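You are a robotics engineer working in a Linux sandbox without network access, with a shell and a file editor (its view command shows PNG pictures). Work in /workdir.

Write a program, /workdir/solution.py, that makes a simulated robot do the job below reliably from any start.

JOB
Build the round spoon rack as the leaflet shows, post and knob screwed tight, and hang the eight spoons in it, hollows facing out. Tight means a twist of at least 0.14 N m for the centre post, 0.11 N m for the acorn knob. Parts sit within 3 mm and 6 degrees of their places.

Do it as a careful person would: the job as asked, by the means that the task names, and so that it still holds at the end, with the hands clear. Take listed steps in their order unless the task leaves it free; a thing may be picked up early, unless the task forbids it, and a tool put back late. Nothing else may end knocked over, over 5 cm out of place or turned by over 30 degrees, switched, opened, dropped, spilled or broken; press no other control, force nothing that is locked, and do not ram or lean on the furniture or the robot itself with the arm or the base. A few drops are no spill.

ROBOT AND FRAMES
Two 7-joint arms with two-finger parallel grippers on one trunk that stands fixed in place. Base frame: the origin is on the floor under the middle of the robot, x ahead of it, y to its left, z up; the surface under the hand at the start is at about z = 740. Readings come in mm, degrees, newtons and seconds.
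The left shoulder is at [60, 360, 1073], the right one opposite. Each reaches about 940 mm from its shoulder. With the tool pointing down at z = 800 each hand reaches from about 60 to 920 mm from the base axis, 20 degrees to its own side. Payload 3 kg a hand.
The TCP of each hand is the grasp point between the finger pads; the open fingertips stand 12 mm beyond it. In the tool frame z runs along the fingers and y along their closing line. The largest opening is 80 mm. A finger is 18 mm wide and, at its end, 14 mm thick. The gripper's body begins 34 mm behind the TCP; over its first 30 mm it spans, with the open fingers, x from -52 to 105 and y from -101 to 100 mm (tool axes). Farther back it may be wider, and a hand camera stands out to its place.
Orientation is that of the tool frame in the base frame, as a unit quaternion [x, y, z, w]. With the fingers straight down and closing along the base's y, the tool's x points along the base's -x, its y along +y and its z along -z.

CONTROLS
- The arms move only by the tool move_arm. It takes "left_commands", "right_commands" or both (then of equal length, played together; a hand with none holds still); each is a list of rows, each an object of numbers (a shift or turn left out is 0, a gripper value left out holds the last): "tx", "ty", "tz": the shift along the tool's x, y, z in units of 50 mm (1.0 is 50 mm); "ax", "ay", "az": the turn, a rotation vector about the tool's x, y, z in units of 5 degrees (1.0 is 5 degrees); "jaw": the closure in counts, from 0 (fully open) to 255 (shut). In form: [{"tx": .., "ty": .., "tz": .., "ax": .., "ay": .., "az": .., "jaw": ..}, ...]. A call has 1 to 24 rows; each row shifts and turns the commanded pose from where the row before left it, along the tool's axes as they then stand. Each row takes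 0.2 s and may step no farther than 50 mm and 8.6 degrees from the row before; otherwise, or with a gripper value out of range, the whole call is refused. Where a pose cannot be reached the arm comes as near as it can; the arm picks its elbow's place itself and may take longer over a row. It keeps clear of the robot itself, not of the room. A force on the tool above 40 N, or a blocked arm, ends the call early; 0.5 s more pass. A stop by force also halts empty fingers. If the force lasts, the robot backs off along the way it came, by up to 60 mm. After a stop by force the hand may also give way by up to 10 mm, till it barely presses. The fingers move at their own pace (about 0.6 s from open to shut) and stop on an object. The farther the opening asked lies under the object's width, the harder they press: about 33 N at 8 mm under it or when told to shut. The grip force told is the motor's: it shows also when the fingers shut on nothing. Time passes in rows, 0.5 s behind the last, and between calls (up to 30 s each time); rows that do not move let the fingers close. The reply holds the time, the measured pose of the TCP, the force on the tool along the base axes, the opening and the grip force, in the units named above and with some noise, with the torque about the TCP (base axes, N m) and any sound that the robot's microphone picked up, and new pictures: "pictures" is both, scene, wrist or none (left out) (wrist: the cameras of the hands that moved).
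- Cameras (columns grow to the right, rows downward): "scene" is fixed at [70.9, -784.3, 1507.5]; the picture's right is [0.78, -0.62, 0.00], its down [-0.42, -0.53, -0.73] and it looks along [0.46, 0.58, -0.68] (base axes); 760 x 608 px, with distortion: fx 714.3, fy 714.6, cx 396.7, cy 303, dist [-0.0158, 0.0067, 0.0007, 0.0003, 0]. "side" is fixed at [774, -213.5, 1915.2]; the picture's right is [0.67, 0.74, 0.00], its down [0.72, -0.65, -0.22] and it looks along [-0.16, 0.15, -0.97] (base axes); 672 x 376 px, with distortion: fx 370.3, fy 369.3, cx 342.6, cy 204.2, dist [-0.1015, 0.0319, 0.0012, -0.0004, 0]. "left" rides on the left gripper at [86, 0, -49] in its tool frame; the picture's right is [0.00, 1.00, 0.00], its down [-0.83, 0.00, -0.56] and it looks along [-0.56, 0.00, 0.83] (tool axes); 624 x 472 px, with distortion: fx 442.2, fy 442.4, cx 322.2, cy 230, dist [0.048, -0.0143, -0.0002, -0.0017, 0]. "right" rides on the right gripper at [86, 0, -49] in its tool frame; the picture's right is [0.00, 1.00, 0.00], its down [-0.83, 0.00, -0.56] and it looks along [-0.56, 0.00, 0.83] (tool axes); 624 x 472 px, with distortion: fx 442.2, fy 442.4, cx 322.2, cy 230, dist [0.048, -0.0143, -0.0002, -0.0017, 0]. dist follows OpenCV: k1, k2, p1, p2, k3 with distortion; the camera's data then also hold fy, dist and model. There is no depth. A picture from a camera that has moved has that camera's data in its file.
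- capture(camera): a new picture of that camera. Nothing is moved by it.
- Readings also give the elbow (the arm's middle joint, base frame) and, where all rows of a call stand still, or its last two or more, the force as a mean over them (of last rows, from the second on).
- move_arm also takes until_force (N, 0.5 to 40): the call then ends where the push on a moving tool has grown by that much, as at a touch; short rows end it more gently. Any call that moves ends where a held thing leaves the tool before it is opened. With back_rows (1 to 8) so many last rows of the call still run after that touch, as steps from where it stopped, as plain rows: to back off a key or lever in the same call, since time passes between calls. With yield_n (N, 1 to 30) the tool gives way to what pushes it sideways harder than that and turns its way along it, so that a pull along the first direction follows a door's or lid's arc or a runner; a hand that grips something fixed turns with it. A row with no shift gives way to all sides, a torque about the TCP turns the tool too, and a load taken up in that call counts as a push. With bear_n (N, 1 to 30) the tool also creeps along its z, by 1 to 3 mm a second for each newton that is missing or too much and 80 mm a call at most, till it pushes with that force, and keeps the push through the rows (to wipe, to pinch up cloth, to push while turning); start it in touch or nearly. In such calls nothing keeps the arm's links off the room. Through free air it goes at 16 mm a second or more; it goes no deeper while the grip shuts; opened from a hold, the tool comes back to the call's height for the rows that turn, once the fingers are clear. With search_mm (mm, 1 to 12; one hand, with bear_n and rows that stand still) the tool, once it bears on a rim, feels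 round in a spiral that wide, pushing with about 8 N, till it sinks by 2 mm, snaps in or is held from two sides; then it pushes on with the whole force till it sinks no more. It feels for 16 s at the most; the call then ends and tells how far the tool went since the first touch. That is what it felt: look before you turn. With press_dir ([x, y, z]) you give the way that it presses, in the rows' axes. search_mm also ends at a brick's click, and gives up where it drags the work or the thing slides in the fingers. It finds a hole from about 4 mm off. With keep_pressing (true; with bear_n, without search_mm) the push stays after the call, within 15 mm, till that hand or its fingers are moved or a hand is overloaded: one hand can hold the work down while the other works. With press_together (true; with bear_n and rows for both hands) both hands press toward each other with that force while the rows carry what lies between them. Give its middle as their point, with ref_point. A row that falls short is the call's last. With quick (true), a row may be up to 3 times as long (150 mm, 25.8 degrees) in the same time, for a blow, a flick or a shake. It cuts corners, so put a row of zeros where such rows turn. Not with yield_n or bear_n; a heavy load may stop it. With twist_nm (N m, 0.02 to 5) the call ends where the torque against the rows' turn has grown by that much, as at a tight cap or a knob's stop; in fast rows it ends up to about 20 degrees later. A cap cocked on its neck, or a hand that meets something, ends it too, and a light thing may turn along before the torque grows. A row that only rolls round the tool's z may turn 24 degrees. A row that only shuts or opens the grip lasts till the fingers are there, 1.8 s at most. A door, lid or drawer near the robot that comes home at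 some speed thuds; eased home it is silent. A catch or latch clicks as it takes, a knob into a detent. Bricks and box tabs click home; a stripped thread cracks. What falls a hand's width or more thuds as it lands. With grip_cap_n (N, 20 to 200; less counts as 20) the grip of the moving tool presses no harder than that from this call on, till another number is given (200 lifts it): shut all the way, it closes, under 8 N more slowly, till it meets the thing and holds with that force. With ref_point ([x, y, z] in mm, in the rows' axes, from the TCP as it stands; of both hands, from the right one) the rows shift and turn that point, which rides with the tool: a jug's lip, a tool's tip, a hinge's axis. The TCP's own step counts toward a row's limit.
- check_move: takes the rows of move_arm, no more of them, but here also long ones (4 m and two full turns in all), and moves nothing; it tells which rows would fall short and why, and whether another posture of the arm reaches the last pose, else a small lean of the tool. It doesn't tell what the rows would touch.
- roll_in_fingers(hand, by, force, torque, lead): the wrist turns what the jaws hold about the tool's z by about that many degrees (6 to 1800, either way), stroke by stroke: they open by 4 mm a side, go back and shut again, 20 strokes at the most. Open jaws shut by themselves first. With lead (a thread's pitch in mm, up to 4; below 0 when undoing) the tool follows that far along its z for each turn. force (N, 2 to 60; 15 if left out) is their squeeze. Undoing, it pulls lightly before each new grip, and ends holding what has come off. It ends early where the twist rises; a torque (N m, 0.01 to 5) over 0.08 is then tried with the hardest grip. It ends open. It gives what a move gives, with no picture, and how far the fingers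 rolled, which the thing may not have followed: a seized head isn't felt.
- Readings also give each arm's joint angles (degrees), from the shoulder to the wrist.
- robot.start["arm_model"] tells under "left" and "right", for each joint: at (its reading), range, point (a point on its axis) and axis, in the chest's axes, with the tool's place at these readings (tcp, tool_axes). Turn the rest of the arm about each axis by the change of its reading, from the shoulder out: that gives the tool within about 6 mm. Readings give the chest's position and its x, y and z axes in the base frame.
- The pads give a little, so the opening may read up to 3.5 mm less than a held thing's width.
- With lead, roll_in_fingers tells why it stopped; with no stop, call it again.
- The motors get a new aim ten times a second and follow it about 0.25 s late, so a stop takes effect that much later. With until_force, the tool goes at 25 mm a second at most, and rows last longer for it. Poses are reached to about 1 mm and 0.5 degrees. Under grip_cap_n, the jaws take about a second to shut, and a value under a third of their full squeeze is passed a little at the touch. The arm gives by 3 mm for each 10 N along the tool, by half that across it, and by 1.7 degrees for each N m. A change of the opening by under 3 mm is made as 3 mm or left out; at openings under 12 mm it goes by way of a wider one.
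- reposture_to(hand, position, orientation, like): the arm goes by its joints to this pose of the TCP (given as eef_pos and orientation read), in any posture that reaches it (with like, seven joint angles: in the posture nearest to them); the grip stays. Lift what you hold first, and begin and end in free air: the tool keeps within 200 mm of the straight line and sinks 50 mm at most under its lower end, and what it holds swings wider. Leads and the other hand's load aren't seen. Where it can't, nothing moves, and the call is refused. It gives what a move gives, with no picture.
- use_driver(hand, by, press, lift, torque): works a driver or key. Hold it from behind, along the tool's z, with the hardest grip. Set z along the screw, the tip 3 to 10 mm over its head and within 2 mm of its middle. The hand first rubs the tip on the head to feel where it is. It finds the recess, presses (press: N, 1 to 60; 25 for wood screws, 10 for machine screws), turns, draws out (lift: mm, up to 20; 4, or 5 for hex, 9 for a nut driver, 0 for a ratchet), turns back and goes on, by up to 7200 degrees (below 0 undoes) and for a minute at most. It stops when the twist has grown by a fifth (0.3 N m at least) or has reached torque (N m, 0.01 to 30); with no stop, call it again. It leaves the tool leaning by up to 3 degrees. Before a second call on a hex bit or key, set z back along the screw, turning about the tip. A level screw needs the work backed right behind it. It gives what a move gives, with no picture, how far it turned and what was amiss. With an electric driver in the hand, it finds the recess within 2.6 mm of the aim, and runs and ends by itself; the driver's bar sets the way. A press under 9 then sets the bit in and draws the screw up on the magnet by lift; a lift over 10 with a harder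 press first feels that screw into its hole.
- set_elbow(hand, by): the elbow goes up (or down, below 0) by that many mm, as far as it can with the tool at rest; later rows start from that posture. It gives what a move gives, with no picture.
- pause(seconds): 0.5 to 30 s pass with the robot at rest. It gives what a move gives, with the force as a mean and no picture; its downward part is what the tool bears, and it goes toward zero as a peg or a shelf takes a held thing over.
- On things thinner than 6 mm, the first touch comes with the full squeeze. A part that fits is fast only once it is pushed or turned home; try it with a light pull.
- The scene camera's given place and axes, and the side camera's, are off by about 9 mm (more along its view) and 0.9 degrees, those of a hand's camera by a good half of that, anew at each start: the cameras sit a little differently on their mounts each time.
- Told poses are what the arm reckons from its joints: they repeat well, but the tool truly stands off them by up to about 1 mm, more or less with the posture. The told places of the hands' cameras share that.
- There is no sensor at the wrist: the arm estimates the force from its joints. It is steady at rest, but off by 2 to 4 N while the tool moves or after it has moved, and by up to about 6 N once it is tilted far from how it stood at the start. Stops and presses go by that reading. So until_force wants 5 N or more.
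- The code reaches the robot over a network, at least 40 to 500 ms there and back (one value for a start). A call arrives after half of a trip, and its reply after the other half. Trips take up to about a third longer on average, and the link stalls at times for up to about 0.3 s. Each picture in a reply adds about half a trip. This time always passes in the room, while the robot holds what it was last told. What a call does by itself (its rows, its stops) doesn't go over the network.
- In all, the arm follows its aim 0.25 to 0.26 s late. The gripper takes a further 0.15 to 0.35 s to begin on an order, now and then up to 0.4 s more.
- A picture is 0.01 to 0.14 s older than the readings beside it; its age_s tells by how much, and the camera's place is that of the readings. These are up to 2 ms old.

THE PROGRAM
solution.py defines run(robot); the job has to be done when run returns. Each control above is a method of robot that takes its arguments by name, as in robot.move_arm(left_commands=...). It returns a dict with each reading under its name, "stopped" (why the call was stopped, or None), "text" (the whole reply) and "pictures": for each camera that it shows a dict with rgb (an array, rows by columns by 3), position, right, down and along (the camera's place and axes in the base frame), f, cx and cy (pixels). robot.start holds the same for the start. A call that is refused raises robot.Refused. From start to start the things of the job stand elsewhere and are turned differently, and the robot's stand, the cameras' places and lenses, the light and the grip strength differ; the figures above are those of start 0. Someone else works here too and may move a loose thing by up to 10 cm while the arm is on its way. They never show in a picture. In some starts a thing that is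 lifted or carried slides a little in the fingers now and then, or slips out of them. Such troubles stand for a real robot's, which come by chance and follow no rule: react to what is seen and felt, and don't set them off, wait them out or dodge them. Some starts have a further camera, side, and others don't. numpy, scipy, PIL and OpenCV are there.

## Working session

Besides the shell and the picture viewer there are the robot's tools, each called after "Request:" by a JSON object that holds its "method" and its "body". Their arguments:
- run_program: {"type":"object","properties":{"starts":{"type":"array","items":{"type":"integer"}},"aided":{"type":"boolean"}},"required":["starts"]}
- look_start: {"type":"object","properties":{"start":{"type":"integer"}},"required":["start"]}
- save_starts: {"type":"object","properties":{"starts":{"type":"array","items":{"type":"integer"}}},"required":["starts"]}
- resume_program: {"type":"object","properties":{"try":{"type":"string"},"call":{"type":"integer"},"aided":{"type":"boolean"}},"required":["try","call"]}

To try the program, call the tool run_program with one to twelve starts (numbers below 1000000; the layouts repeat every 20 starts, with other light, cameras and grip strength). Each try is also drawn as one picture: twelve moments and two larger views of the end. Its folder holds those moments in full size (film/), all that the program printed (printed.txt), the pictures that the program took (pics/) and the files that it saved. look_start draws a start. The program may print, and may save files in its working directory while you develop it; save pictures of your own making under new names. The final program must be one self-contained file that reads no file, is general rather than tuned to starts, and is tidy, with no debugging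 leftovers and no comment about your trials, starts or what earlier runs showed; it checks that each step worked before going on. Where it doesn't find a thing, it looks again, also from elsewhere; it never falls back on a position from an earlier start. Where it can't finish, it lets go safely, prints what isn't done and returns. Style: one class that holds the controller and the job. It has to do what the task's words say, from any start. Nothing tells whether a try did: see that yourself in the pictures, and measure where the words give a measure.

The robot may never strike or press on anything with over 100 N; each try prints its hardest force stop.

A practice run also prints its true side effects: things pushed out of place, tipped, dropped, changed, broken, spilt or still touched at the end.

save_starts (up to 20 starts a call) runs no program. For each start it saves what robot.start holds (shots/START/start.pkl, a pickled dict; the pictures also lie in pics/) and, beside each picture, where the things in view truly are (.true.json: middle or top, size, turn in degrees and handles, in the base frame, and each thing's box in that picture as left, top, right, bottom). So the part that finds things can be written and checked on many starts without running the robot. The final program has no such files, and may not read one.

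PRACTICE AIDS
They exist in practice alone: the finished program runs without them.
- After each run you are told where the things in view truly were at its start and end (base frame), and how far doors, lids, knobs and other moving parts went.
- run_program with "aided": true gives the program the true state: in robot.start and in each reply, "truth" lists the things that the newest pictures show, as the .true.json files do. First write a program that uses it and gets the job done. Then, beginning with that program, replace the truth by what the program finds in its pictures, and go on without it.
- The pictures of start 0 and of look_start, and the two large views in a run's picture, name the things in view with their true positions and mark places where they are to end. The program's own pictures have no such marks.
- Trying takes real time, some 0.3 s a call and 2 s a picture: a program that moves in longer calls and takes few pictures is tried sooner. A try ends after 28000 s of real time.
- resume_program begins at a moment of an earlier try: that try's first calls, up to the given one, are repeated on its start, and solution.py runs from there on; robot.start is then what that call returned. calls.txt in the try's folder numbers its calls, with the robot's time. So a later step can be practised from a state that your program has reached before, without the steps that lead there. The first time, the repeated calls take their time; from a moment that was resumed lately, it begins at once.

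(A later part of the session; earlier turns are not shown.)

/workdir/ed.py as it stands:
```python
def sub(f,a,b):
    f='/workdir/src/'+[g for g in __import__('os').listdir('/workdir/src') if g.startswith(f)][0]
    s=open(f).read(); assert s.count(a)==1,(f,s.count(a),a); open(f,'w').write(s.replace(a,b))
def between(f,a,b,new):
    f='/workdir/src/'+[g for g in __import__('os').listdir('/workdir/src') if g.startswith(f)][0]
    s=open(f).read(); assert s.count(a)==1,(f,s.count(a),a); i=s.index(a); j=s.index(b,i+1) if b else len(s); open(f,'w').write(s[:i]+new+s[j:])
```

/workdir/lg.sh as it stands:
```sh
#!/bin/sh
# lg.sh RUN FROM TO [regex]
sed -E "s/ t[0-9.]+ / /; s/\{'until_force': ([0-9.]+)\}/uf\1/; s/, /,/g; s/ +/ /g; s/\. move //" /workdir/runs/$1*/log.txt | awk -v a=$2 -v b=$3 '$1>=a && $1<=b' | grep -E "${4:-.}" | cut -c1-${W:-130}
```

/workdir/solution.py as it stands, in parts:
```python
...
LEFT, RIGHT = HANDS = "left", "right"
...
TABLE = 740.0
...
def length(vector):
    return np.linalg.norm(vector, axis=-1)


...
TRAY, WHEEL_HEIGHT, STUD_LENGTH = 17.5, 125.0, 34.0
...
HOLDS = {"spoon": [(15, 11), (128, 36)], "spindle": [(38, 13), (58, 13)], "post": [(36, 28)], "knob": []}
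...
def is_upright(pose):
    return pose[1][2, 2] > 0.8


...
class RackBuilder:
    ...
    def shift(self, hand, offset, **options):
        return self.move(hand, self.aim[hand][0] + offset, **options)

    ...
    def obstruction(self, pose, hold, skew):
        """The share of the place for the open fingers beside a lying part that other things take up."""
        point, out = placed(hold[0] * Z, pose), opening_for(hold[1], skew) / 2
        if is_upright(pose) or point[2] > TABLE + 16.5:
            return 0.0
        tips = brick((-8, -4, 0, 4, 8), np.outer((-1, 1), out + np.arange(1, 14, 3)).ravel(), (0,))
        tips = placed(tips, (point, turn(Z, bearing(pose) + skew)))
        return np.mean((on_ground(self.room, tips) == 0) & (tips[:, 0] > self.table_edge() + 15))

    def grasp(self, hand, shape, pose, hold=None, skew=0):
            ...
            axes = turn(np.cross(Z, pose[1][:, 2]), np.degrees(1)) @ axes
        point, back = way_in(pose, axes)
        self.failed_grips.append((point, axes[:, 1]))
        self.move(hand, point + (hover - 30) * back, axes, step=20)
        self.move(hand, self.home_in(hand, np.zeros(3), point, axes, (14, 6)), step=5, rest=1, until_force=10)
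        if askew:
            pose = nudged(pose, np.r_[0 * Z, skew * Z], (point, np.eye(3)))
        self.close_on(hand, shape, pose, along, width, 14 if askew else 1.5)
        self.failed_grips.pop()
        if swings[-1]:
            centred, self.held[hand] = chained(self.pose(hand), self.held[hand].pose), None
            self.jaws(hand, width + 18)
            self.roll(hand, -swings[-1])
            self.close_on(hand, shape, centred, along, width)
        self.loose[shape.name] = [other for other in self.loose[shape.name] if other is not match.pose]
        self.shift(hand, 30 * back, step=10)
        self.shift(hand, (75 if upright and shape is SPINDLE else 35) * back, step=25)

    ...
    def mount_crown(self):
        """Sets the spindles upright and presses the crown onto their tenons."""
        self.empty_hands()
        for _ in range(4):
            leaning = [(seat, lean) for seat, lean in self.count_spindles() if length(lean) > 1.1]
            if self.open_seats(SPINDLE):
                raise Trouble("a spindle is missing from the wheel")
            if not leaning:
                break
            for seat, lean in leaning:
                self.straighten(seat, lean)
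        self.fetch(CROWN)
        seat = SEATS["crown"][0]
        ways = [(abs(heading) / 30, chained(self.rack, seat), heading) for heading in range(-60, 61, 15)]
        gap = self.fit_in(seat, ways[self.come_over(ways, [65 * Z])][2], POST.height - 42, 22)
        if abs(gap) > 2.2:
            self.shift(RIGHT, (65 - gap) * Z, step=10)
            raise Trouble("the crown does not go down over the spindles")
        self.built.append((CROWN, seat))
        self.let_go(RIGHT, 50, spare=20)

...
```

```bash
cd /workdir && cat src/40_look.py; cat final.sh; cat src/z_run.py
```

```text
    # ------------------------------------------------------------ looking

    def picture(self, hand):
        return self.robot.capture(camera=hand)["pictures"][hand]

    def look(self, hand):
        return self.read_views([(hand, self.picture(hand))])[0]

    def aim_camera(self, hand, target, distance, heading=None, lean=PLUMB):
        """Points the hand's camera at the target, as nearly in the wanted way as it can."""
        swings = (0, -30, 30, -60, 60, -90, 90) if heading is None else (0, -15, 15, -30, 30)
        self.reach(hand, [(abs(swing) / (60 if heading is None else 10) + abs(more_lean) / 8 + farther / 40,
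                           [viewpoint(target, distance + farther, (heading or 0) + swing, lean + more_lean)])
                          for swing in swings for more_lean in (0, -12, -24) for farther in (0, 60, 120)])

    def sweep(self):
        """Pictures of the whole table, also of what lies under the rack, each with the hand that took it."""
        pictures = []
        for hand, rows, slants in ((LEFT, (350, 50), (-80,)), (RIGHT, (-200, -520), (80, 0))):
            self.park(OTHER[hand])
            shots = [(np.array([x, y, TABLE]), 490, 0, PLUMB) for x, y in zip((420, 750, 750, 420), np.repeat(rows, 2))]
            shots += [(self.rack[0] - WHEEL_HEIGHT * Z, 400, heading, 0) for heading in slants if self.rack]
            for shot in shots:
                with suppress(OutOfReach):
                    self.aim_camera(hand, *shot)
                    pictures.append((hand, self.picture(hand)))
        return pictures

    def read_views(self, pictures):
        return [read_view(picture, self.mount[hand], self.table[hand], self.rack) for hand, picture in pictures]

    def mounted(self, shape):
        return [seat for other, seat in self.built if other is shape]

    def open_seats(self, shape):
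        filled = self.mounted(shape)
        return [seat for seat in SEATS[shape.name] if all(length(seat[0] - other[0]) > 1 for other in filled)]

    def holds(self, shape):
        return any(held and held.shape is shape for held in self.held.values())

    def spot(self, shape, views, middle, reach, slack=0.0):
        """Finds the loose parts of one kind around the middle and notes them in place of what was noted there."""
        count = shape.count - len(self.mounted(shape)) - self.holds(shape)
        taken = self.solids(but=("block", "spindle") if shape in (BLOCK, SPINDLE) else (shape.name,))
        stored = [(hole, np.eye(3)) for block in self.loose["block"] for hole in placed(BLOCK_HOLES, block)]
        found = recognise(shape, stored * (shape is SPINDLE), views)[:count]
        if len(found) < count:
            taken += [solid for pose in found for solid in solids_of(shape, pose)]
            poses = [pose for rests in shape.rests for pose in candidates(shape, views, rests, middle, reach, taken)]
            found = (found + recognise(shape, poses, views, slack))[:count]
        unseen = [pose for pose in self.loose[shape.name]
                  if np.any(np.abs(placed(shape.middle, pose) - middle)[:2] > np.subtract(reach, 10))
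                  and all(length(pose[0] - other[0]) > 20 for other in found)]
        self.loose[shape.name] = (found + unseen)[:count]
        return found

    def take_stock(self, views):
        """Notes the loose parts and the free ground that views of the whole table show."""
        self.loose, self.stale = {shape.name: [] for shape in KINDS}, False
        for shape in KINDS:
            if len(self.mounted(shape)) < shape.count:
                self.spot(shape, views, WORKSPACE, EXTENT)
        bare = ndimage.binary_closing(sum(level_maps([view], GROUND)["table"] > 0.6 for view in views))
        for solid in self.solids(but=("rack", "block", "spoon", "spindle"))[len(self.leaflet):]:
            bare |= distance_to(solid, GROUND) < 4
        self.room = CELL * ndimage.distance_transform_edt(bare)

    def survey(self):
        """Calibrates both hand cameras and notes what lies on the table."""
        pictures = self.sweep()
        self.table = {hand: table_colour([picture for taker, picture in pictures if taker == hand]) for hand in HANDS}
        views = self.read_views(pictures)
        self.take_stock(views)
        for edge, axes in candidates(LEAFLET_EDGE, views, *LEAFLET_EDGE.rests, [800, -100], [220, 380])[:1]:
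            leaning = axes @ turn(Y, 30)
            self.leaflet = [box(edge + 150 * leaning[:, 2], [8, 235, 160], leaning)]
        self.calibrate_camera(RIGHT, WHEEL, [8, 8, 0.5, 0.1, 0.1, 3])
        self.calibrate_camera(LEFT, SPOON, [8, 8, 6, 1, 1, 3])
        self.take_stock(self.read_views(pictures))
        self.calibrated = True

    def calibrate_camera(self, hand, shape, play):
        """Works out the camera's mount from views of the marks on parts of one kind."""
        self.park(OTHER[hand])
        for _ in range(3):
            self.search(shape, hand, slack=8)
            poses = sorted(self.loose[shape.name], key=lambda pose: pose[0][0])[:4]
            target = np.mean([placed(shape.marks.mean(0), pose) for pose in poses], 0)
            sightings = []
            for distance, heading, lean in ((280, 0, PLUMB), (210, 60, 20), (220, 0, 0), (210, -70, 20), (170, 0, 28)):
                try:
                    self.aim_camera(hand, target, distance, heading, lean)
                except OutOfReach:
                    continue
                view = self.look(hand)
                matches = [match_on_table(shape, pose, view, slack=10) for pose in poses]
                sightings.append((view, [alike(shape, match.pose, pose) if match.marks >= 4 else None
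                                         for match, pose in zip(matches, poses)]))
            result = calibrate(shape, poses, sightings, play)
            if result.met >= 36 and result.share > 0.85:
                self.mount[hand] = result.mount
                return
        raise Trouble(f"the {hand} camera could not be calibrated")

    def search(self, shape, hand, near=None, slack=0.0, anywhere=False):
        """Looks for a kind of part from above where it was last seen, then all over the table."""
        known = self.loose[shape.name]
        if near is None and known:
            near = placed(shape.middle, known[0])
        if near is not None and not anywhere:
            for looker in (hand, OTHER[hand]):
                try:
                    self.park(OTHER[looker])
                    self.aim_camera(looker, np.r_[near[:2], TABLE], 360)
                except OutOfReach:
                    continue
                views = [self.look(looker)]
                if shape is SPINDLE:
                    self.spot(BLOCK, views, near, 170)
                if self.spot(shape, views, near, 130, slack):
                    return
                break
        self.take_stock(self.read_views(self.sweep()))
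        if not self.loose[shape.name]:
            raise Trouble(f"no {shape.name} is to be seen")

    def see_load(self, hand, view):
        """Measures how the held part sits in the fingers."""
        held, tool = self.held[hand], self.pose(hand)
        pivot, best = chained(tool, (held.pivot, np.eye(3))), None
        for slide, pitch in product((0, 5, -5, 11), (0, 4, -4, 9, -9)):
            guess = nudged(chained(tool, held.taken), np.r_[-slide * tool[1][2], 0, pitch, 0], pivot)
            match = fit(held.shape, guess, [view], LOAD_PLAY, pivot)
            match.worth = worth(match) - np.sqrt(abs(slide) + abs(pitch)) / 25
            best = match if best is None or match.worth > best.worth else best
            if best.worth > {"spindle": 0.8, "spoon": 1.05}.get(held.shape.name, 0.45):
                break
        if convincing(held.shape, best, nails=4):
            held.pose = relative(tool, best.pose)
        return best

    def see_slide(self):
        """Measures how far the left hand's spoon has slid. Only its handle shows, which tells no small tilt."""
        held = self.held[LEFT]
        self.see_load(LEFT, self.look(LEFT))
        shift, swing = relative(held.taken, held.pose)
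        if tilt_of(swing) < 7:
            held.pose = placed(shift * Z, held.taken), held.taken[1]

    def see_rack(self, view, turns=(0,), guess=None):
        """Measures where the mounted wheel is, which may have been turned clockwise by about one of the angles.

        Only the outer nails tell a turn from one that is half a step greater.
        """
        def off(axes, other):
            return heading_of(other[:, 0] @ axes)

        def turned_by(pose, angle):
            return fit(shape, (pose[0], pose[1] @ turn(Z, -angle)), [view], [3, 3, 0.3, 0, 0, 2])

        shape, start = CAGE if self.mounted(CROWN) else WHEEL, guess or self.rack
        matches = [match for angle in turns for match in [turned_by(start, angle)]
                   if match.marks >= 4 and abs(off(match.pose[1], start[1]) - angle) < 5]
        if not matches:
            return False
        expected = self.rack[0], self.rack[1] @ turn(Z, 0 if guess else -np.mean(turns))
        best = max(matches, key=lambda match: match.marks - abs(wrapped(off(match.pose[1], expected[1]), 45)) / 30)
        other = turned_by(best.pose, 22.5)
        place, axes = other.pose if other.marks > best.marks + 1 else best.pose
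        found = alike(WHEEL, (np.r_[place[:2], TABLE + WHEEL_HEIGHT], axes), expected)
        self.spun += off(found[1], self.rack[1])
        self.rack = found
        return True

    def find_rack(self):
        """Looks for the rack from above, or at a slant under its crown, and gives the view."""
        shape, lean, more = (CAGE, 15, 90) if self.mounted(CROWN) else (WHEEL, PLUMB, 0)
        self.park(LEFT)
        for distance, heading in ((250 + more, None), (400, 40), (400, -40)):
            self.aim_camera(RIGHT, self.rack[0], distance, heading, lean)
            view, place = self.look(RIGHT), self.rack[0]
            guess = nail_pattern(shape, view, place[2], place, 300)
            if guess and self.see_rack(view, (0, 22.5), guess):
                return view if length(self.rack[0] - place) < 25 else self.find_rack()
        raise Trouble("the wheel is not to be seen on its foot")

    def note_seats(self, shape, seats):
        self.stale |= len(seats) < len(self.mounted(shape))
        self.built = [entry for entry in self.built if entry[0] is not shape] + [(shape, seat) for seat in seats]

    def count_spindles(self):
        """Notes which holes of the wheel hold a spindle; gives their seats and how far each top is off its place."""
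        view, leans = self.find_rack(), []
        for seat in SEATS["spindle"]:
            for rise, tilts in ((0, np.r_[[0 * Z], ring(3.5, 6)]), (6, np.r_[ring(5, 4), ring(12, 8)])):
                match = match_tilted(SPINDLE, chained(self.rack, seat), view, TENON / 2, product([rise], tilts),
                                     [0.1, 0.1, 0.5 + rise / 4, 3, 3, 0])
                log("spindle", match.outline, match.pose[1][:, 2] * 71)
                if convincing(SPINDLE, match):
                    leans.append((seat, (SPINDLE.height - TENON / 2) * match.pose[1][:, 2] @ self.rack[1] * [1, 1, 0]))
                    break
        self.note_seats(SPINDLE, [seat for seat, _ in leans])
        return leans

    def count_spoons(self):
        """Notes which slots of the wheel hold a spoon."""
        self.find_rack()
        self.aim_camera(RIGHT, self.rack[0], 360)
        view = self.look(RIGHT)
        bowl = brick((-3,), (-6, 0, 6), (116, 124, 132))
        pixels = project(view, np.array([placed(bowl, chained(self.rack, seat)) for seat in SEATS["spoon"]]))
        boxwood = sample(view.shades["wood"] - view.shades["red"], pixels).mean(1)
        log("spoons", *boxwood)
        self.note_seats(SPOON, [seat for seat, share in zip(SEATS["spoon"], boxwood) if share > 0.5])

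    def review(self):
        """Looks where the rack is and what it holds: it may have been nudged, or a part have dropped into place."""
        if "knob" in self.tight:
            self.count_spoons()
        elif self.mounted(CROWN):
            self.find_rack()
        else:
            self.count_spindles()

    def check_rack(self):
        """Measures the rack's place from where the right hand is, and gives the view."""
        view = self.look(RIGHT)
        if not self.see_rack(view, (0, 4, -4)):
            self.shift(RIGHT, 50 * Z, step=15)
            self.find_rack()
            raise Trouble("the rack is not where it was")
        return view
#!/bin/sh
cd /workdir/src; cat [0-9]*.py z_run.py | grep -v '^ *log(' > ../solution.py; cd ..; python3 -m py_compile solution.py


def run(robot):
    RackBuilder(robot).do_job()
```

```bash
cd /workdir && W=150 ./lg.sh 053_start175 488 560 | grep -v '^[0-9]* \. repo' | cut -c1-140 | head -120
```

```text
 488 r [629.8,-209.6,933.6] F[-0.3,2.7,0.1] Tz0.13 w12.0 q[17,17,-2,118,1,45,-59] 
 488 < lower = -1.40
 488 > let_go right 50 spare=11
 489 r [629.8,-209.7,933.5] F[-0.3,1.9,-0.9] Tz0.13 w22.8 q[17,17,-2,118,1,45,-59] 
 490 r [629.5,-209.8,983.7] F[-0.7,0.7,-3.2] Tz0.06 w22.8 q[16,12,-2,116,0,52,-59] 
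 490 > count_spindles
 490 > find_rack
 491 . repo r [635.5,-177.5,1026.4] F[-0.2,-0.2,-2.5] Tz0.07 w22.8 q[17,36,-4,72,10,106,13] 
 492 < find_rack = view492
 492 spindle 0.91 [0.9,-0.1,71.0]
 492 spindle 0.93 [-0.8,-0.7,71.0]
 492 spindle 0.85 [0.2,-0.8,71.0]
 492 spindle 0.91 [0.2,1.0,71.0]
 492 spindle 0.96 [0.3,0.0,71.0]
 492 spindle 0.88 [0.7,0.3,71.0]
 492 spindle 0.85 [0.8,-0.7,71.0]
 492 spindle 0.89 [-0.8,0.2,71.0]
 492 < count_spindles = ((([46.2,19.1,2.0],<x0.0 z[0.0,0.0,57.3]>),[0.9,0.1,0.0]),(([19.1,46.2,2.0],<x0.0 z[0.0,0.0,57.3]>),[-0.5,-0.9,0.0])
 492 > fetch crown
 492 > pick crown
 492 > grasp right crown ([547.9,-602.3,740.0],<x24.0 z[0.0,0.0,57.3]>)
 493 r [635.8,-176.8,1026.4] F[-0.4,-0.5,-2.0] Tz0.0 w54.0 q[17,36,-4,72,10,106,13] 
 494 . repo r [663.4,-396.7,891.2] F[-1.6,1.4,-0.9] Tz0.28 w54.0 q[1,31,-6,100,10,66,-11] 
 495 . repo r [548.1,-602.1,805.6] F[-0.3,0.6,-1.0] Tz0.22 w54.0 q[-14,27,-11,127,12,27,-36] 
 497 r [547.5,-601.6,775.6] F[-0.5,-0.2,-0.6] Tz0.25 w54.0 q[-15,31,-10,126,13,24,-37] 
 497 > home_in right [0.0,0.0,0.0] [547.8,-601.6,763.8] <x-178.4 z[0.0,0.0,-57.3]> (14,6)
 498 r [547.3,-601.7,777.3] F[-0.6,0.2,-1.7] Tz0.11 w54.0 q[-15,31,-10,127,13,24,-37] uf14 
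 499 r [548.3,-601.6,770.0] F[-0.9,-0.2,-0.6] Tz0.16 w54.0 q[-16,32,-10,126,13,23,-37] uf14 
 499 < home_in = [547.8,-601.4,763.8]
 500 r [548.1,-601.4,763.7] F[-0.9,0.0,-0.4] Tz0.31 w54.0 q[-16,33,-9,126,13,22,-37] uf10 
 500 > close_on right crown ([547.8,-601.6,740.0],<x24.1 z[0.0,0.0,57.3]>) 23.80 36 1.50
 501 r [548.2,-601.5,763.8] F[-1.1,-0.1,-0.7] Tz0.33 w33.0 q[-16,33,-9,126,13,23,-37] 
 502 r [547.7,-601.8,793.8] F[0.0,-0.7,-3.3] Tz0.11 w33.0 q[-15,28,-10,127,12,26,-36] 
 503 r [547.9,-601.5,829.0] F[-0.4,0.1,-3.3] Tz0.09 w33.0 q[-14,23,-12,128,10,30,-34] 
 503 < pick = True
 503 > come_over ((2.00,([591.7,-177.4,933.0],<x-17.9 z[0.0,0.0,57.3]>),-60),(1.50,([591.7,-177.4,933.0],<x-17.9 z[0.0,0.0,57.3]>),-45),(1.0
 504 . repo r [612.8,-250.9,1026.3] F[-0.2,1.2,-2.3] Tz0.19 w33.0 q[11,5,-1,119,2,56,6] 
 505 . repo r [591.9,-177.5,1021.1] F[0.2,0.3,-2.7] Tz0.06 w33.0 q[16,6,3,119,0,55,15] 
 505 < come_over = 4
 505 > fit_in ([0.0,0.0,68.0],<x0.0 z[0.0,0.0,57.3]>) 0 30.00 22
 506 r [591.9,-177.8,1004.8] F[-0.3,0.3,-0.9] Tz0.14 w33.0 q[16,7,3,120,0,53,15] uf14 
 506 > check_rack
 507 < check_rack = view507
 507 > see_load right view507
 507 < see_load = {pose=([591.8,-177.8,977.9],<x27.2 z[0.1,-0.0,57.3]>) marks=7 outline=0.00 worth=0.70}
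 507 > insert ([592.2,-177.3,933.0],<x-17.8 z[0.0,0.0,57.3]>) 0 30.00 22 [0.0,0.0,0.0]
 507 > home_in right [0.0,-0.1,26.9] [592.2,-177.3,963.0] <x-175.7 z[-0.1,0.1,-57.3]> (11,7,3)
 508 r [592.1,-177.3,1001.1] F[-0.4,0.6,-1.2] Tz0.26 w33.0 q[16,7,3,121,0,53,15] uf14 
 509 r [591.9,-177.5,996.8] F[0.2,0.7,-1.3] Tz0.06 w33.0 q[16,7,3,121,0,52,15] uf14 
 510 r [592.3,-176.9,992.9] F[0.2,1.1,-1.0] Tz0.21 w33.0 q[16,8,3,121,0,52,15] uf14 
 510 < home_in = [592.6,-177.4,989.9]
 510 > lower right [592.6,-177.4,959.9] 8
 511 r [592.6,-177.2,960.2] F[0.8,-0.3,0.4] Tz0.28 w33.0 q[16,10,3,122,-1,47,15] uf8 STOP stopped in row 8 (right hand): the force on the to
 512 r [592.6,-177.2,960.2] F[0.7,-0.2,0.6] Tz0.29 w33.0 q[16,10,3,122,-1,47,15] 
 512 < lower = 0.28
 512 > lower right [592.6,-177.4,959.9] 22
 513 r [593.7,-177.2,955.8] F[-1.9,-0.2,17.0] Tz0.26 w33.0 q[16,11,3,123,-1,46,15] uf22 
 514 r [592.8,-177.2,955.8] F[4.0,1.4,-0.1] Tz0.22 w33.0 q[16,11,3,123,-1,46,15] 
 514 < lower = -4.12
 514 < insert = -4.12
 514 < fit_in = -4.12
 515 r [592.8,-178.0,1025.2] F[-0.5,0.4,-3.2] Tz0.06 w33.0 q[16,5,3,119,0,56,15] 
 515 ! mount_crown Trouble the crown does not go down over the spindles
 515 > back_off
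 515 < attempt = False
 515 wall 1250 cpu 82 {'reposture_to': 247,'capture': 67,'move_arm': 696}
 515 > attempt mount_crown
 515 > mount_crown
 515 > set_down right
 515 > put_down right [438.0,-100.0,740.0] ((1.50,740.00,<x-90.0 z[-0.0,0.0,57.3]>),(1.00,740.00,<x-45.0 z[-0.0,-0.0,57.3]>),(0.50,740.00,<x
 516 . repo r [620.7,-312.9,1046.8] F[-0.7,1.5,-1.9] Tz0.24 w33.0 q[7,4,-2,118,0,59,-17] 
 517 . repo r [547.9,-416.4,836.7] F[1.0,1.4,-1.9] Tz0.3 w33.0 q[-1,16,-5,139,4,25,-31] 
 518 r [547.6,-415.8,788.4] F[-1.2,1.2,-0.3] Tz0.33 w33.0 q[-2,23,-4,138,5,19,-32] 
 518 > lower right [548.0,-416.0,766.9] 6
 519 r [548.0,-416.4,763.4] F[-0.1,0.9,-0.7] Tz0.29 w33.0 q[-2,27,-3,137,6,16,-33] uf6 
 520 r [548.0,-416.3,763.5] F[0.0,0.8,-0.9] Tz0.29 w33.0 q[-2,27,-3,137,6,16,-33] 
 520 < lower = -3.42
 520 > let_go right 20.00 spare=20
 521 r [548.1,-416.3,763.5] F[0.0,0.8,-0.1] Tz0.29 w53.1 q[-2,27,-3,137,6,16,-33] 
 522 r [547.7,-415.8,782.5] F[0.1,0.3,-1.8] Tz0.09 w53.1 q[-2,24,-4,138,5,18,-32] 
 522 > count_spindles
 522 > find_rack
 523 . repo r [644.7,-440.2,940.5] F[0.3,0.5,-2.2] Tz0.12 w53.1 q[-2,20,-6,110,4,58,-26] 
 524 . repo r [636.0,-178.1,1026.3] F[-1.2,1.1,-1.8] Tz0.29 w53.1 q[14,36,1,72,8,106,15] 
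 525 < find_rack = view525
 525 spindle 0.92 [-0.1,-0.2,71.0]
 525 spindle 0.90 [-0.4,-0.5,71.0]
 525 spindle 0.90 [0.1,-0.8,71.0]
 525 spindle 0.95 [0.5,-0.4,71.0]
 525 spindle 0.96 [0.4,0.3,71.0]
 525 spindle 0.87 [0.8,0.3,71.0]
 525 spindle 0.86 [0.3,0.2,71.0]
 525 spindle 0.93 [-0.8,0.4,71.0]
 525 < count_spindles = ((([46.2,19.1,2.0],<x0.0 z[0.0,0.0,57.3]>),[-0.0,-0.2,0.0]),(([19.1,46.2,2.0],<x0.0 z[0.0,0.0,57.3]>),[-0.3,-0.6,0.0
 525 > fetch crown
 525 > pick crown
 525 > grasp right crown ([548.0,-416.0,740.0],<x45.0 z[0.0,-0.0,57.3]>)
 526 r [635.3,-176.6,1026.3] F[-0.6,0.7,-1.8] Tz0.34 w53.1 q[14,36,1,72,8,106,15] 
 527 . repo r [681.6,-360.4,897.6] F[1.1,0.6,-1.5] Tz0.18 w53.1 q[6,34,-8,94,8,70,7] 
 528 . repo r [548.2,-416.1,805.1] F[-0.2,1.5,-1.1] Tz0.26 w53.1 q[0,21,-6,138,6,21,11] 
 530 r [547.0,-417.3,775.2] F[-0.4,0.6,-0.1] Tz0.22 w53.1 q[-1,25,-5,137,7,18,11] 
 530 > home_in right [0.0,0.0,0.0] [547.1,-417.0,763.8] <x157.3 z[0.0,0.0,-57.3]> (14,6)
 531 r [547.2,-417.2,777.7] F[-0.6,0.7,-1.1] Tz0.18 w53.1 q[-1,25,-5,138,7,18,11] uf14 
 532 r [547.4,-417.0,770.0] F[-0.2,0.2,0.5] Tz0.13 w53.1 q[-1,26,-5,137,8,17,10] uf14 
 532 < home_in = [546.7,-416.8,763.8]
 533 r [546.8,-416.6,763.7] F[-0.9,0.2,0.9] Tz0.31 w53.1 q[-1,27,-4,137,8,16,10] uf10 
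 533 > close_on right crown ([547.1,-417.0,740.0],<x-0.2 z[0.0,0.0,57.3]>) 23.80 36 1.50
 534 r [546.8,-416.6,763.8] F[-0.8,0.3,1.0] Tz0.3 w33.0 q[-1,27,-4,137,8,16,10] 
 535 r [546.1,-416.9,793.7] F[0.3,0.5,-2.0] Tz0.24 w33.0 q[0,22,-6,138,7,20,11] 
 536 r [545.8,-416.8,828.8] F[-0.1,0.4,-3.6] Tz0.07 w33.0 q[1,17,-7,139,5,24,12] 
 536 < pick = True
 536 > come_over ((2.00,([591.9,-177.2,933.0],<x-17.8 z[0.0,0.0,57.3]>),-60),(1.50,([591.9,-177.2,933.0],<x-17.8 z[0.0,0.0,57.3]>),-45),(1.0
 537 . repo r [610.2,-289.8,1034.8] F[0.6,0.2,-2.2] Tz0.28 w33.0 q[8,3,-1,120,2,57,15] 
 538 . repo r [591.4,-176.9,1021.7] F[1.0,-0.5,-2.5] Tz0.23 w33.0 q[14,5,5,119,0,55,15] 
 538 < come_over = 4
 538 > fit_in ([0.0,0.0,68.0],<x0.0 z[0.0,0.0,57.3]>) 0 30.00 22
 539 r [591.3,-176.9,1004.9] F[-0.5,1.0,-1.1] Tz0.35 w33.0 q[14,7,5,120,-1,53,15] uf14 
 539 > check_rack
 540 < check_rack = view540
 540 > see_load right view540
```

```bash
cd /workdir && python3 - <<'E'
exec(open('ed.py').read())
sub('60','''        if abs(gap) > 2.2:
            self.shift(RIGHT, (65 - gap)''','''        if not -7 < gap < 2.2:
            self.shift(RIGHT, (65 - gap)''')
sub('50','''        if is_upright(pose) or point[2] > TABLE + 16.5:
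            return 0.0
''','''        if is_upright(pose) or point[2] > TABLE + TRAY - 1:
            return float(hold in HOLDS["spoon"])
''')
sub('50','''        """The share of the place for the open fingers beside a lying part that other things take up."""
''','''        """The share of the place for the open fingers beside a lying part that other things take up.

        A part that lies raised is free, but for the ends of a spoon, which rest on the bars of its tray.
        """
''')
sub('50','''        self.failed_grips.pop()
''','''        self.failed_grips = [(spot, across) for spot, across in self.failed_grips if length(spot - point) > 35]
''')
E
grep -n "failed_grips" src/*.py; ./final.sh; wc -l solution.py; grep -n "log(" solution.py; awk 'length>120' solution.py; python3 -m pyflakes solution.py 2>&1 | head; cat src/20_vision.py | head -150
```

```text
src/30_motion.py:28:        self.failed_grips = []
src/50_hands.py:63:                           for spot, across in self.failed_grips)
src/50_hands.py:84:            self.failed_grips.append((placed(along * Z, pose), axes[:, 1]))
src/50_hands.py:93:        self.failed_grips.append((point, axes[:, 1]))
src/50_hands.py:99:        self.failed_grips = [(spot, across) for spot, across in self.failed_grips if length(spot - point) > 35]
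1947 solution.py
351:    red, green, blue = np.log(colour).transpose(2, 0, 1)
python3.13: No module named pyflakes


# ---------------------------------------------------------------- pictures

def ramp(value, low, high):
    return np.clip((value - low) / (high - low), 0, 1)


def table_colour(pictures):
    """The colour of the table top: the bluest large area of the pictures."""
    colours = np.concatenate([cv2.blur(p["rgb"], (5, 5))[::6, ::6].reshape(-1, 3) for p in pictures]) + 4.0
    blueness = colours[:, 2] / colours[:, 0]
    return np.median(colours[blueness > np.percentile(blueness, 60)], 0)


def place_camera(picture, mount):
    """The camera of a picture; mount (shift and turn in its own axes) corrects the told place."""
    axes = Rotation.from_matrix(np.array([picture["right"], picture["down"], picture["along"]]).T).as_matrix()
    matrix = np.array([[picture["f"], 0, picture["cx"]], [0, picture["fy"], picture["cy"]], [0, 0, 1]])
    return Record(picture=picture, matrix=matrix, dist=np.array(picture["dist"], float),
                  position=picture["position"] + axes @ mount[:3], axes=axes @ turn(mount[3:], 1))


def read_view(picture, mount, table, rack=None):
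    """A camera with its picture's colours, taken against the table's, down to the fingertips."""
    view = place_camera(picture, mount)
    view.screens = [(rack[0] + height * Z, radius) for height, radius in RACK_DISCS] if rack else []
    told = place_camera(picture, np.zeros(6))
    tool = told.axes @ np.array([Y, -X, Z]) @ turn(Y, PLUMB)
    rows = int(project(view, told.position + tool @ ([9, 0, 12] - LENS))[1]) - 6
    colour = ((cv2.GaussianBlur(picture["rgb"].astype(np.float32), (0, 0), 0.8) + 4) / table)[:rows]
    bare = colour[..., 0] < 1.17 * colour[..., 2]
    if bare.mean() > 0.15:
        colour /= np.median(colour[bare][::7], 0)
    red, green, blue = np.log(colour).transpose(2, 0, 1)
    wood, hue = ramp(red - blue, 0.5, 0.7), red - 2 * green + blue
    view.colour = colour.astype(np.float32)
    view.shades = {name: shade.astype(np.float32) for name, shade in dict(
        wood=wood, red=wood * ramp(hue, 0.02, 0.1), pale=wood * ramp(hue, 0.15, 0.05) * ramp(red, -0.15, 0.15),
        table=ramp(red - blue, 0.3, 0.15), solid=ramp(red - blue, 0.15, 0.3)).items()}
    return view


def project(view, points):
    local = (points - view.position) @ view.axes
    x, y = np.moveaxis(local[..., :2] / np.maximum(local[..., 2:], 1), -1, 0)
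    k1, k2, p1, p2, _ = view.dist
    r2 = np.minimum(x * x + y * y, 2)
    swell = 1 + k1 * r2 + k2 * r2 * r2
    bent = np.stack([x * swell + 2 * p1 * x * y + p2 * (r2 + 2 * x * x),
                     y * swell + 2 * p2 * x * y + p1 * (r2 + 2 * y * y)], -1)
    return bent * np.diag(view.matrix)[:2] + view.matrix[:2, 2]


def on_level(view, pixels, height):
    """Where the rays through pixels meet a level plane."""
    if not len(pixels):
        return np.zeros((0, 3))
    flat = cv2.undistortPoints(np.array(pixels, float).reshape(-1, 1, 2), view.matrix, view.dist)[:, 0]
    rays = np.c_[flat, np.ones(len(flat))] @ view.axes.T
    return view.position + rays * ((height - view.position[2]) / rays[:, 2:])


def pixels_per_mm(view, points):
    return view.matrix[0, 0] / np.maximum((points - view.position) @ view.axes[:, 2], 30)


def in_sight(view, pixels, margin=3):
    return np.all((pixels >= margin) & (pixels < np.array(view.colour.shape[1::-1]) - margin), -1)


def screened(view, points):
    """Whether the rack stands between the camera and each of the points on the table."""
    rays = view.position - points
    return sum((length(points + rays * (centre[2] - points[..., 2:]) / rays[..., 2:] - centre) < radius
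                for centre, radius in view.screens), np.zeros(points.shape[:-1])) > 0


def sample(image, pixels):
    grid = np.float32(pixels).reshape(len(pixels), -1, 2)
    values = cv2.remap(image, grid, None, cv2.INTER_LINEAR, borderMode=cv2.BORDER_REPLICATE)
    return values.reshape(pixels.shape[:-1] + image.shape[2:])


def disc(radius):
    return cv2.getStructuringElement(cv2.MORPH_ELLIPSE, (2 * int(radius) + 1,) * 2)


# ---------------------------------------------------------------- finding parts

def level_grid(middle, height, reach, cell):
    steps = [np.arange(-extent, extent + cell, cell) for extent in np.broadcast_to(reach, 2)]
    return np.stack(np.broadcast_arrays(middle[0] + steps[0][:, None], middle[1] + steps[1], height), -1)


GROUND = level_grid(WORKSPACE, TABLE, EXTENT, CELL)


def on_ground(chart, points):
    return ndimage.map_coordinates(chart, (points - GROUND[0, 0]).T[:2] / CELL, order=0, mode="nearest")


def level_maps(views, places):
    """The shades at the places of a level grid, each from the view that sees it most steeply."""
    slant = np.full(places.shape[:2], 1.5)
    maps = {name: np.zeros(slant.shape, np.float32) for name in views[0].shades}
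    for view in views:
        pixels, rays = project(view, places), view.position - places
        own = length(rays[..., :2]) / np.abs(rays[..., 2])
        better = in_sight(view, pixels) & (own < slant) & ~screened(view, places)
        slant[better] = own[better]
        for name, shade in view.shades.items():
            maps[name][better] = sample(shade, pixels)[better]
    return maps


def candidates(shape, views, rests, middle, reach, taken=()):
    """Poses around the middle, outside the taken solids, in which the part's shape from above matches the views."""
    cell = 2.0 if shape.radius < 20 else 3.0
    level = placed(shape.middle, (rests[0][0] * Z, rests[0][1]))[2]
    size = int(max(length(((piece - shape.middle) @ rests[0][1].T)[:, :2]).max() for piece in shape.pieces) / cell) + 6
    places = level_grid(middle, level, np.add(reach, size * cell), cell)
    maps = level_maps(views, places)
    own = maps[shape.shade]
    around = maps["table"] + 0.6 * np.maximum(1 - maps["table"] - own, 0)
    places, found = places[size:-size, size:-size], []
    best, chosen = np.zeros(places.shape[:2]), np.zeros(places.shape[:2], int)
    for number, (_, axes) in enumerate(rests):
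        inside = np.zeros((2 * size + 1,) * 2, np.uint8)
        for piece in shape.pieces:
            corners = np.int32(16 * (((piece - shape.middle) @ axes.T)[:, 1::-1] / cell + size))
            cv2.fillConvexPoly(inside, cv2.convexHull(corners), 1, shift=4)
        band = cv2.dilate(inside, disc(3)) - inside
        inside -= cv2.erode(inside, disc(8))
        score = sum(cv2.matchTemplate(shade, np.float32(mask / mask.sum()), cv2.TM_CCORR)
                    for shade, mask in ((own, inside), (around, band))) - 1
        chosen[score > best] = number
        best = np.maximum(best, score)
    for solid, above in product(taken, (0, 10)):
        best[distance_to(solid, places + above * Z) < (14 if shape is SPINDLE and solid.rounding < 20 else 3)] = 0
    while best.max() > 0.25 and len(found) < shape.count + 6:
        peak = np.unravel_index(best.argmax(), best.shape)
        axes = rests[chosen[peak]][1]
        found.append((places[peak] - axes @ shape.middle, axes))
        best[length(places - places[peak]) < min(2 * shape.radius, 100) + 4] = 0
    return found


def spots(view, mark, scale):
    """Pixels of the spots that look like a mark at so many pixels a mm."""
```

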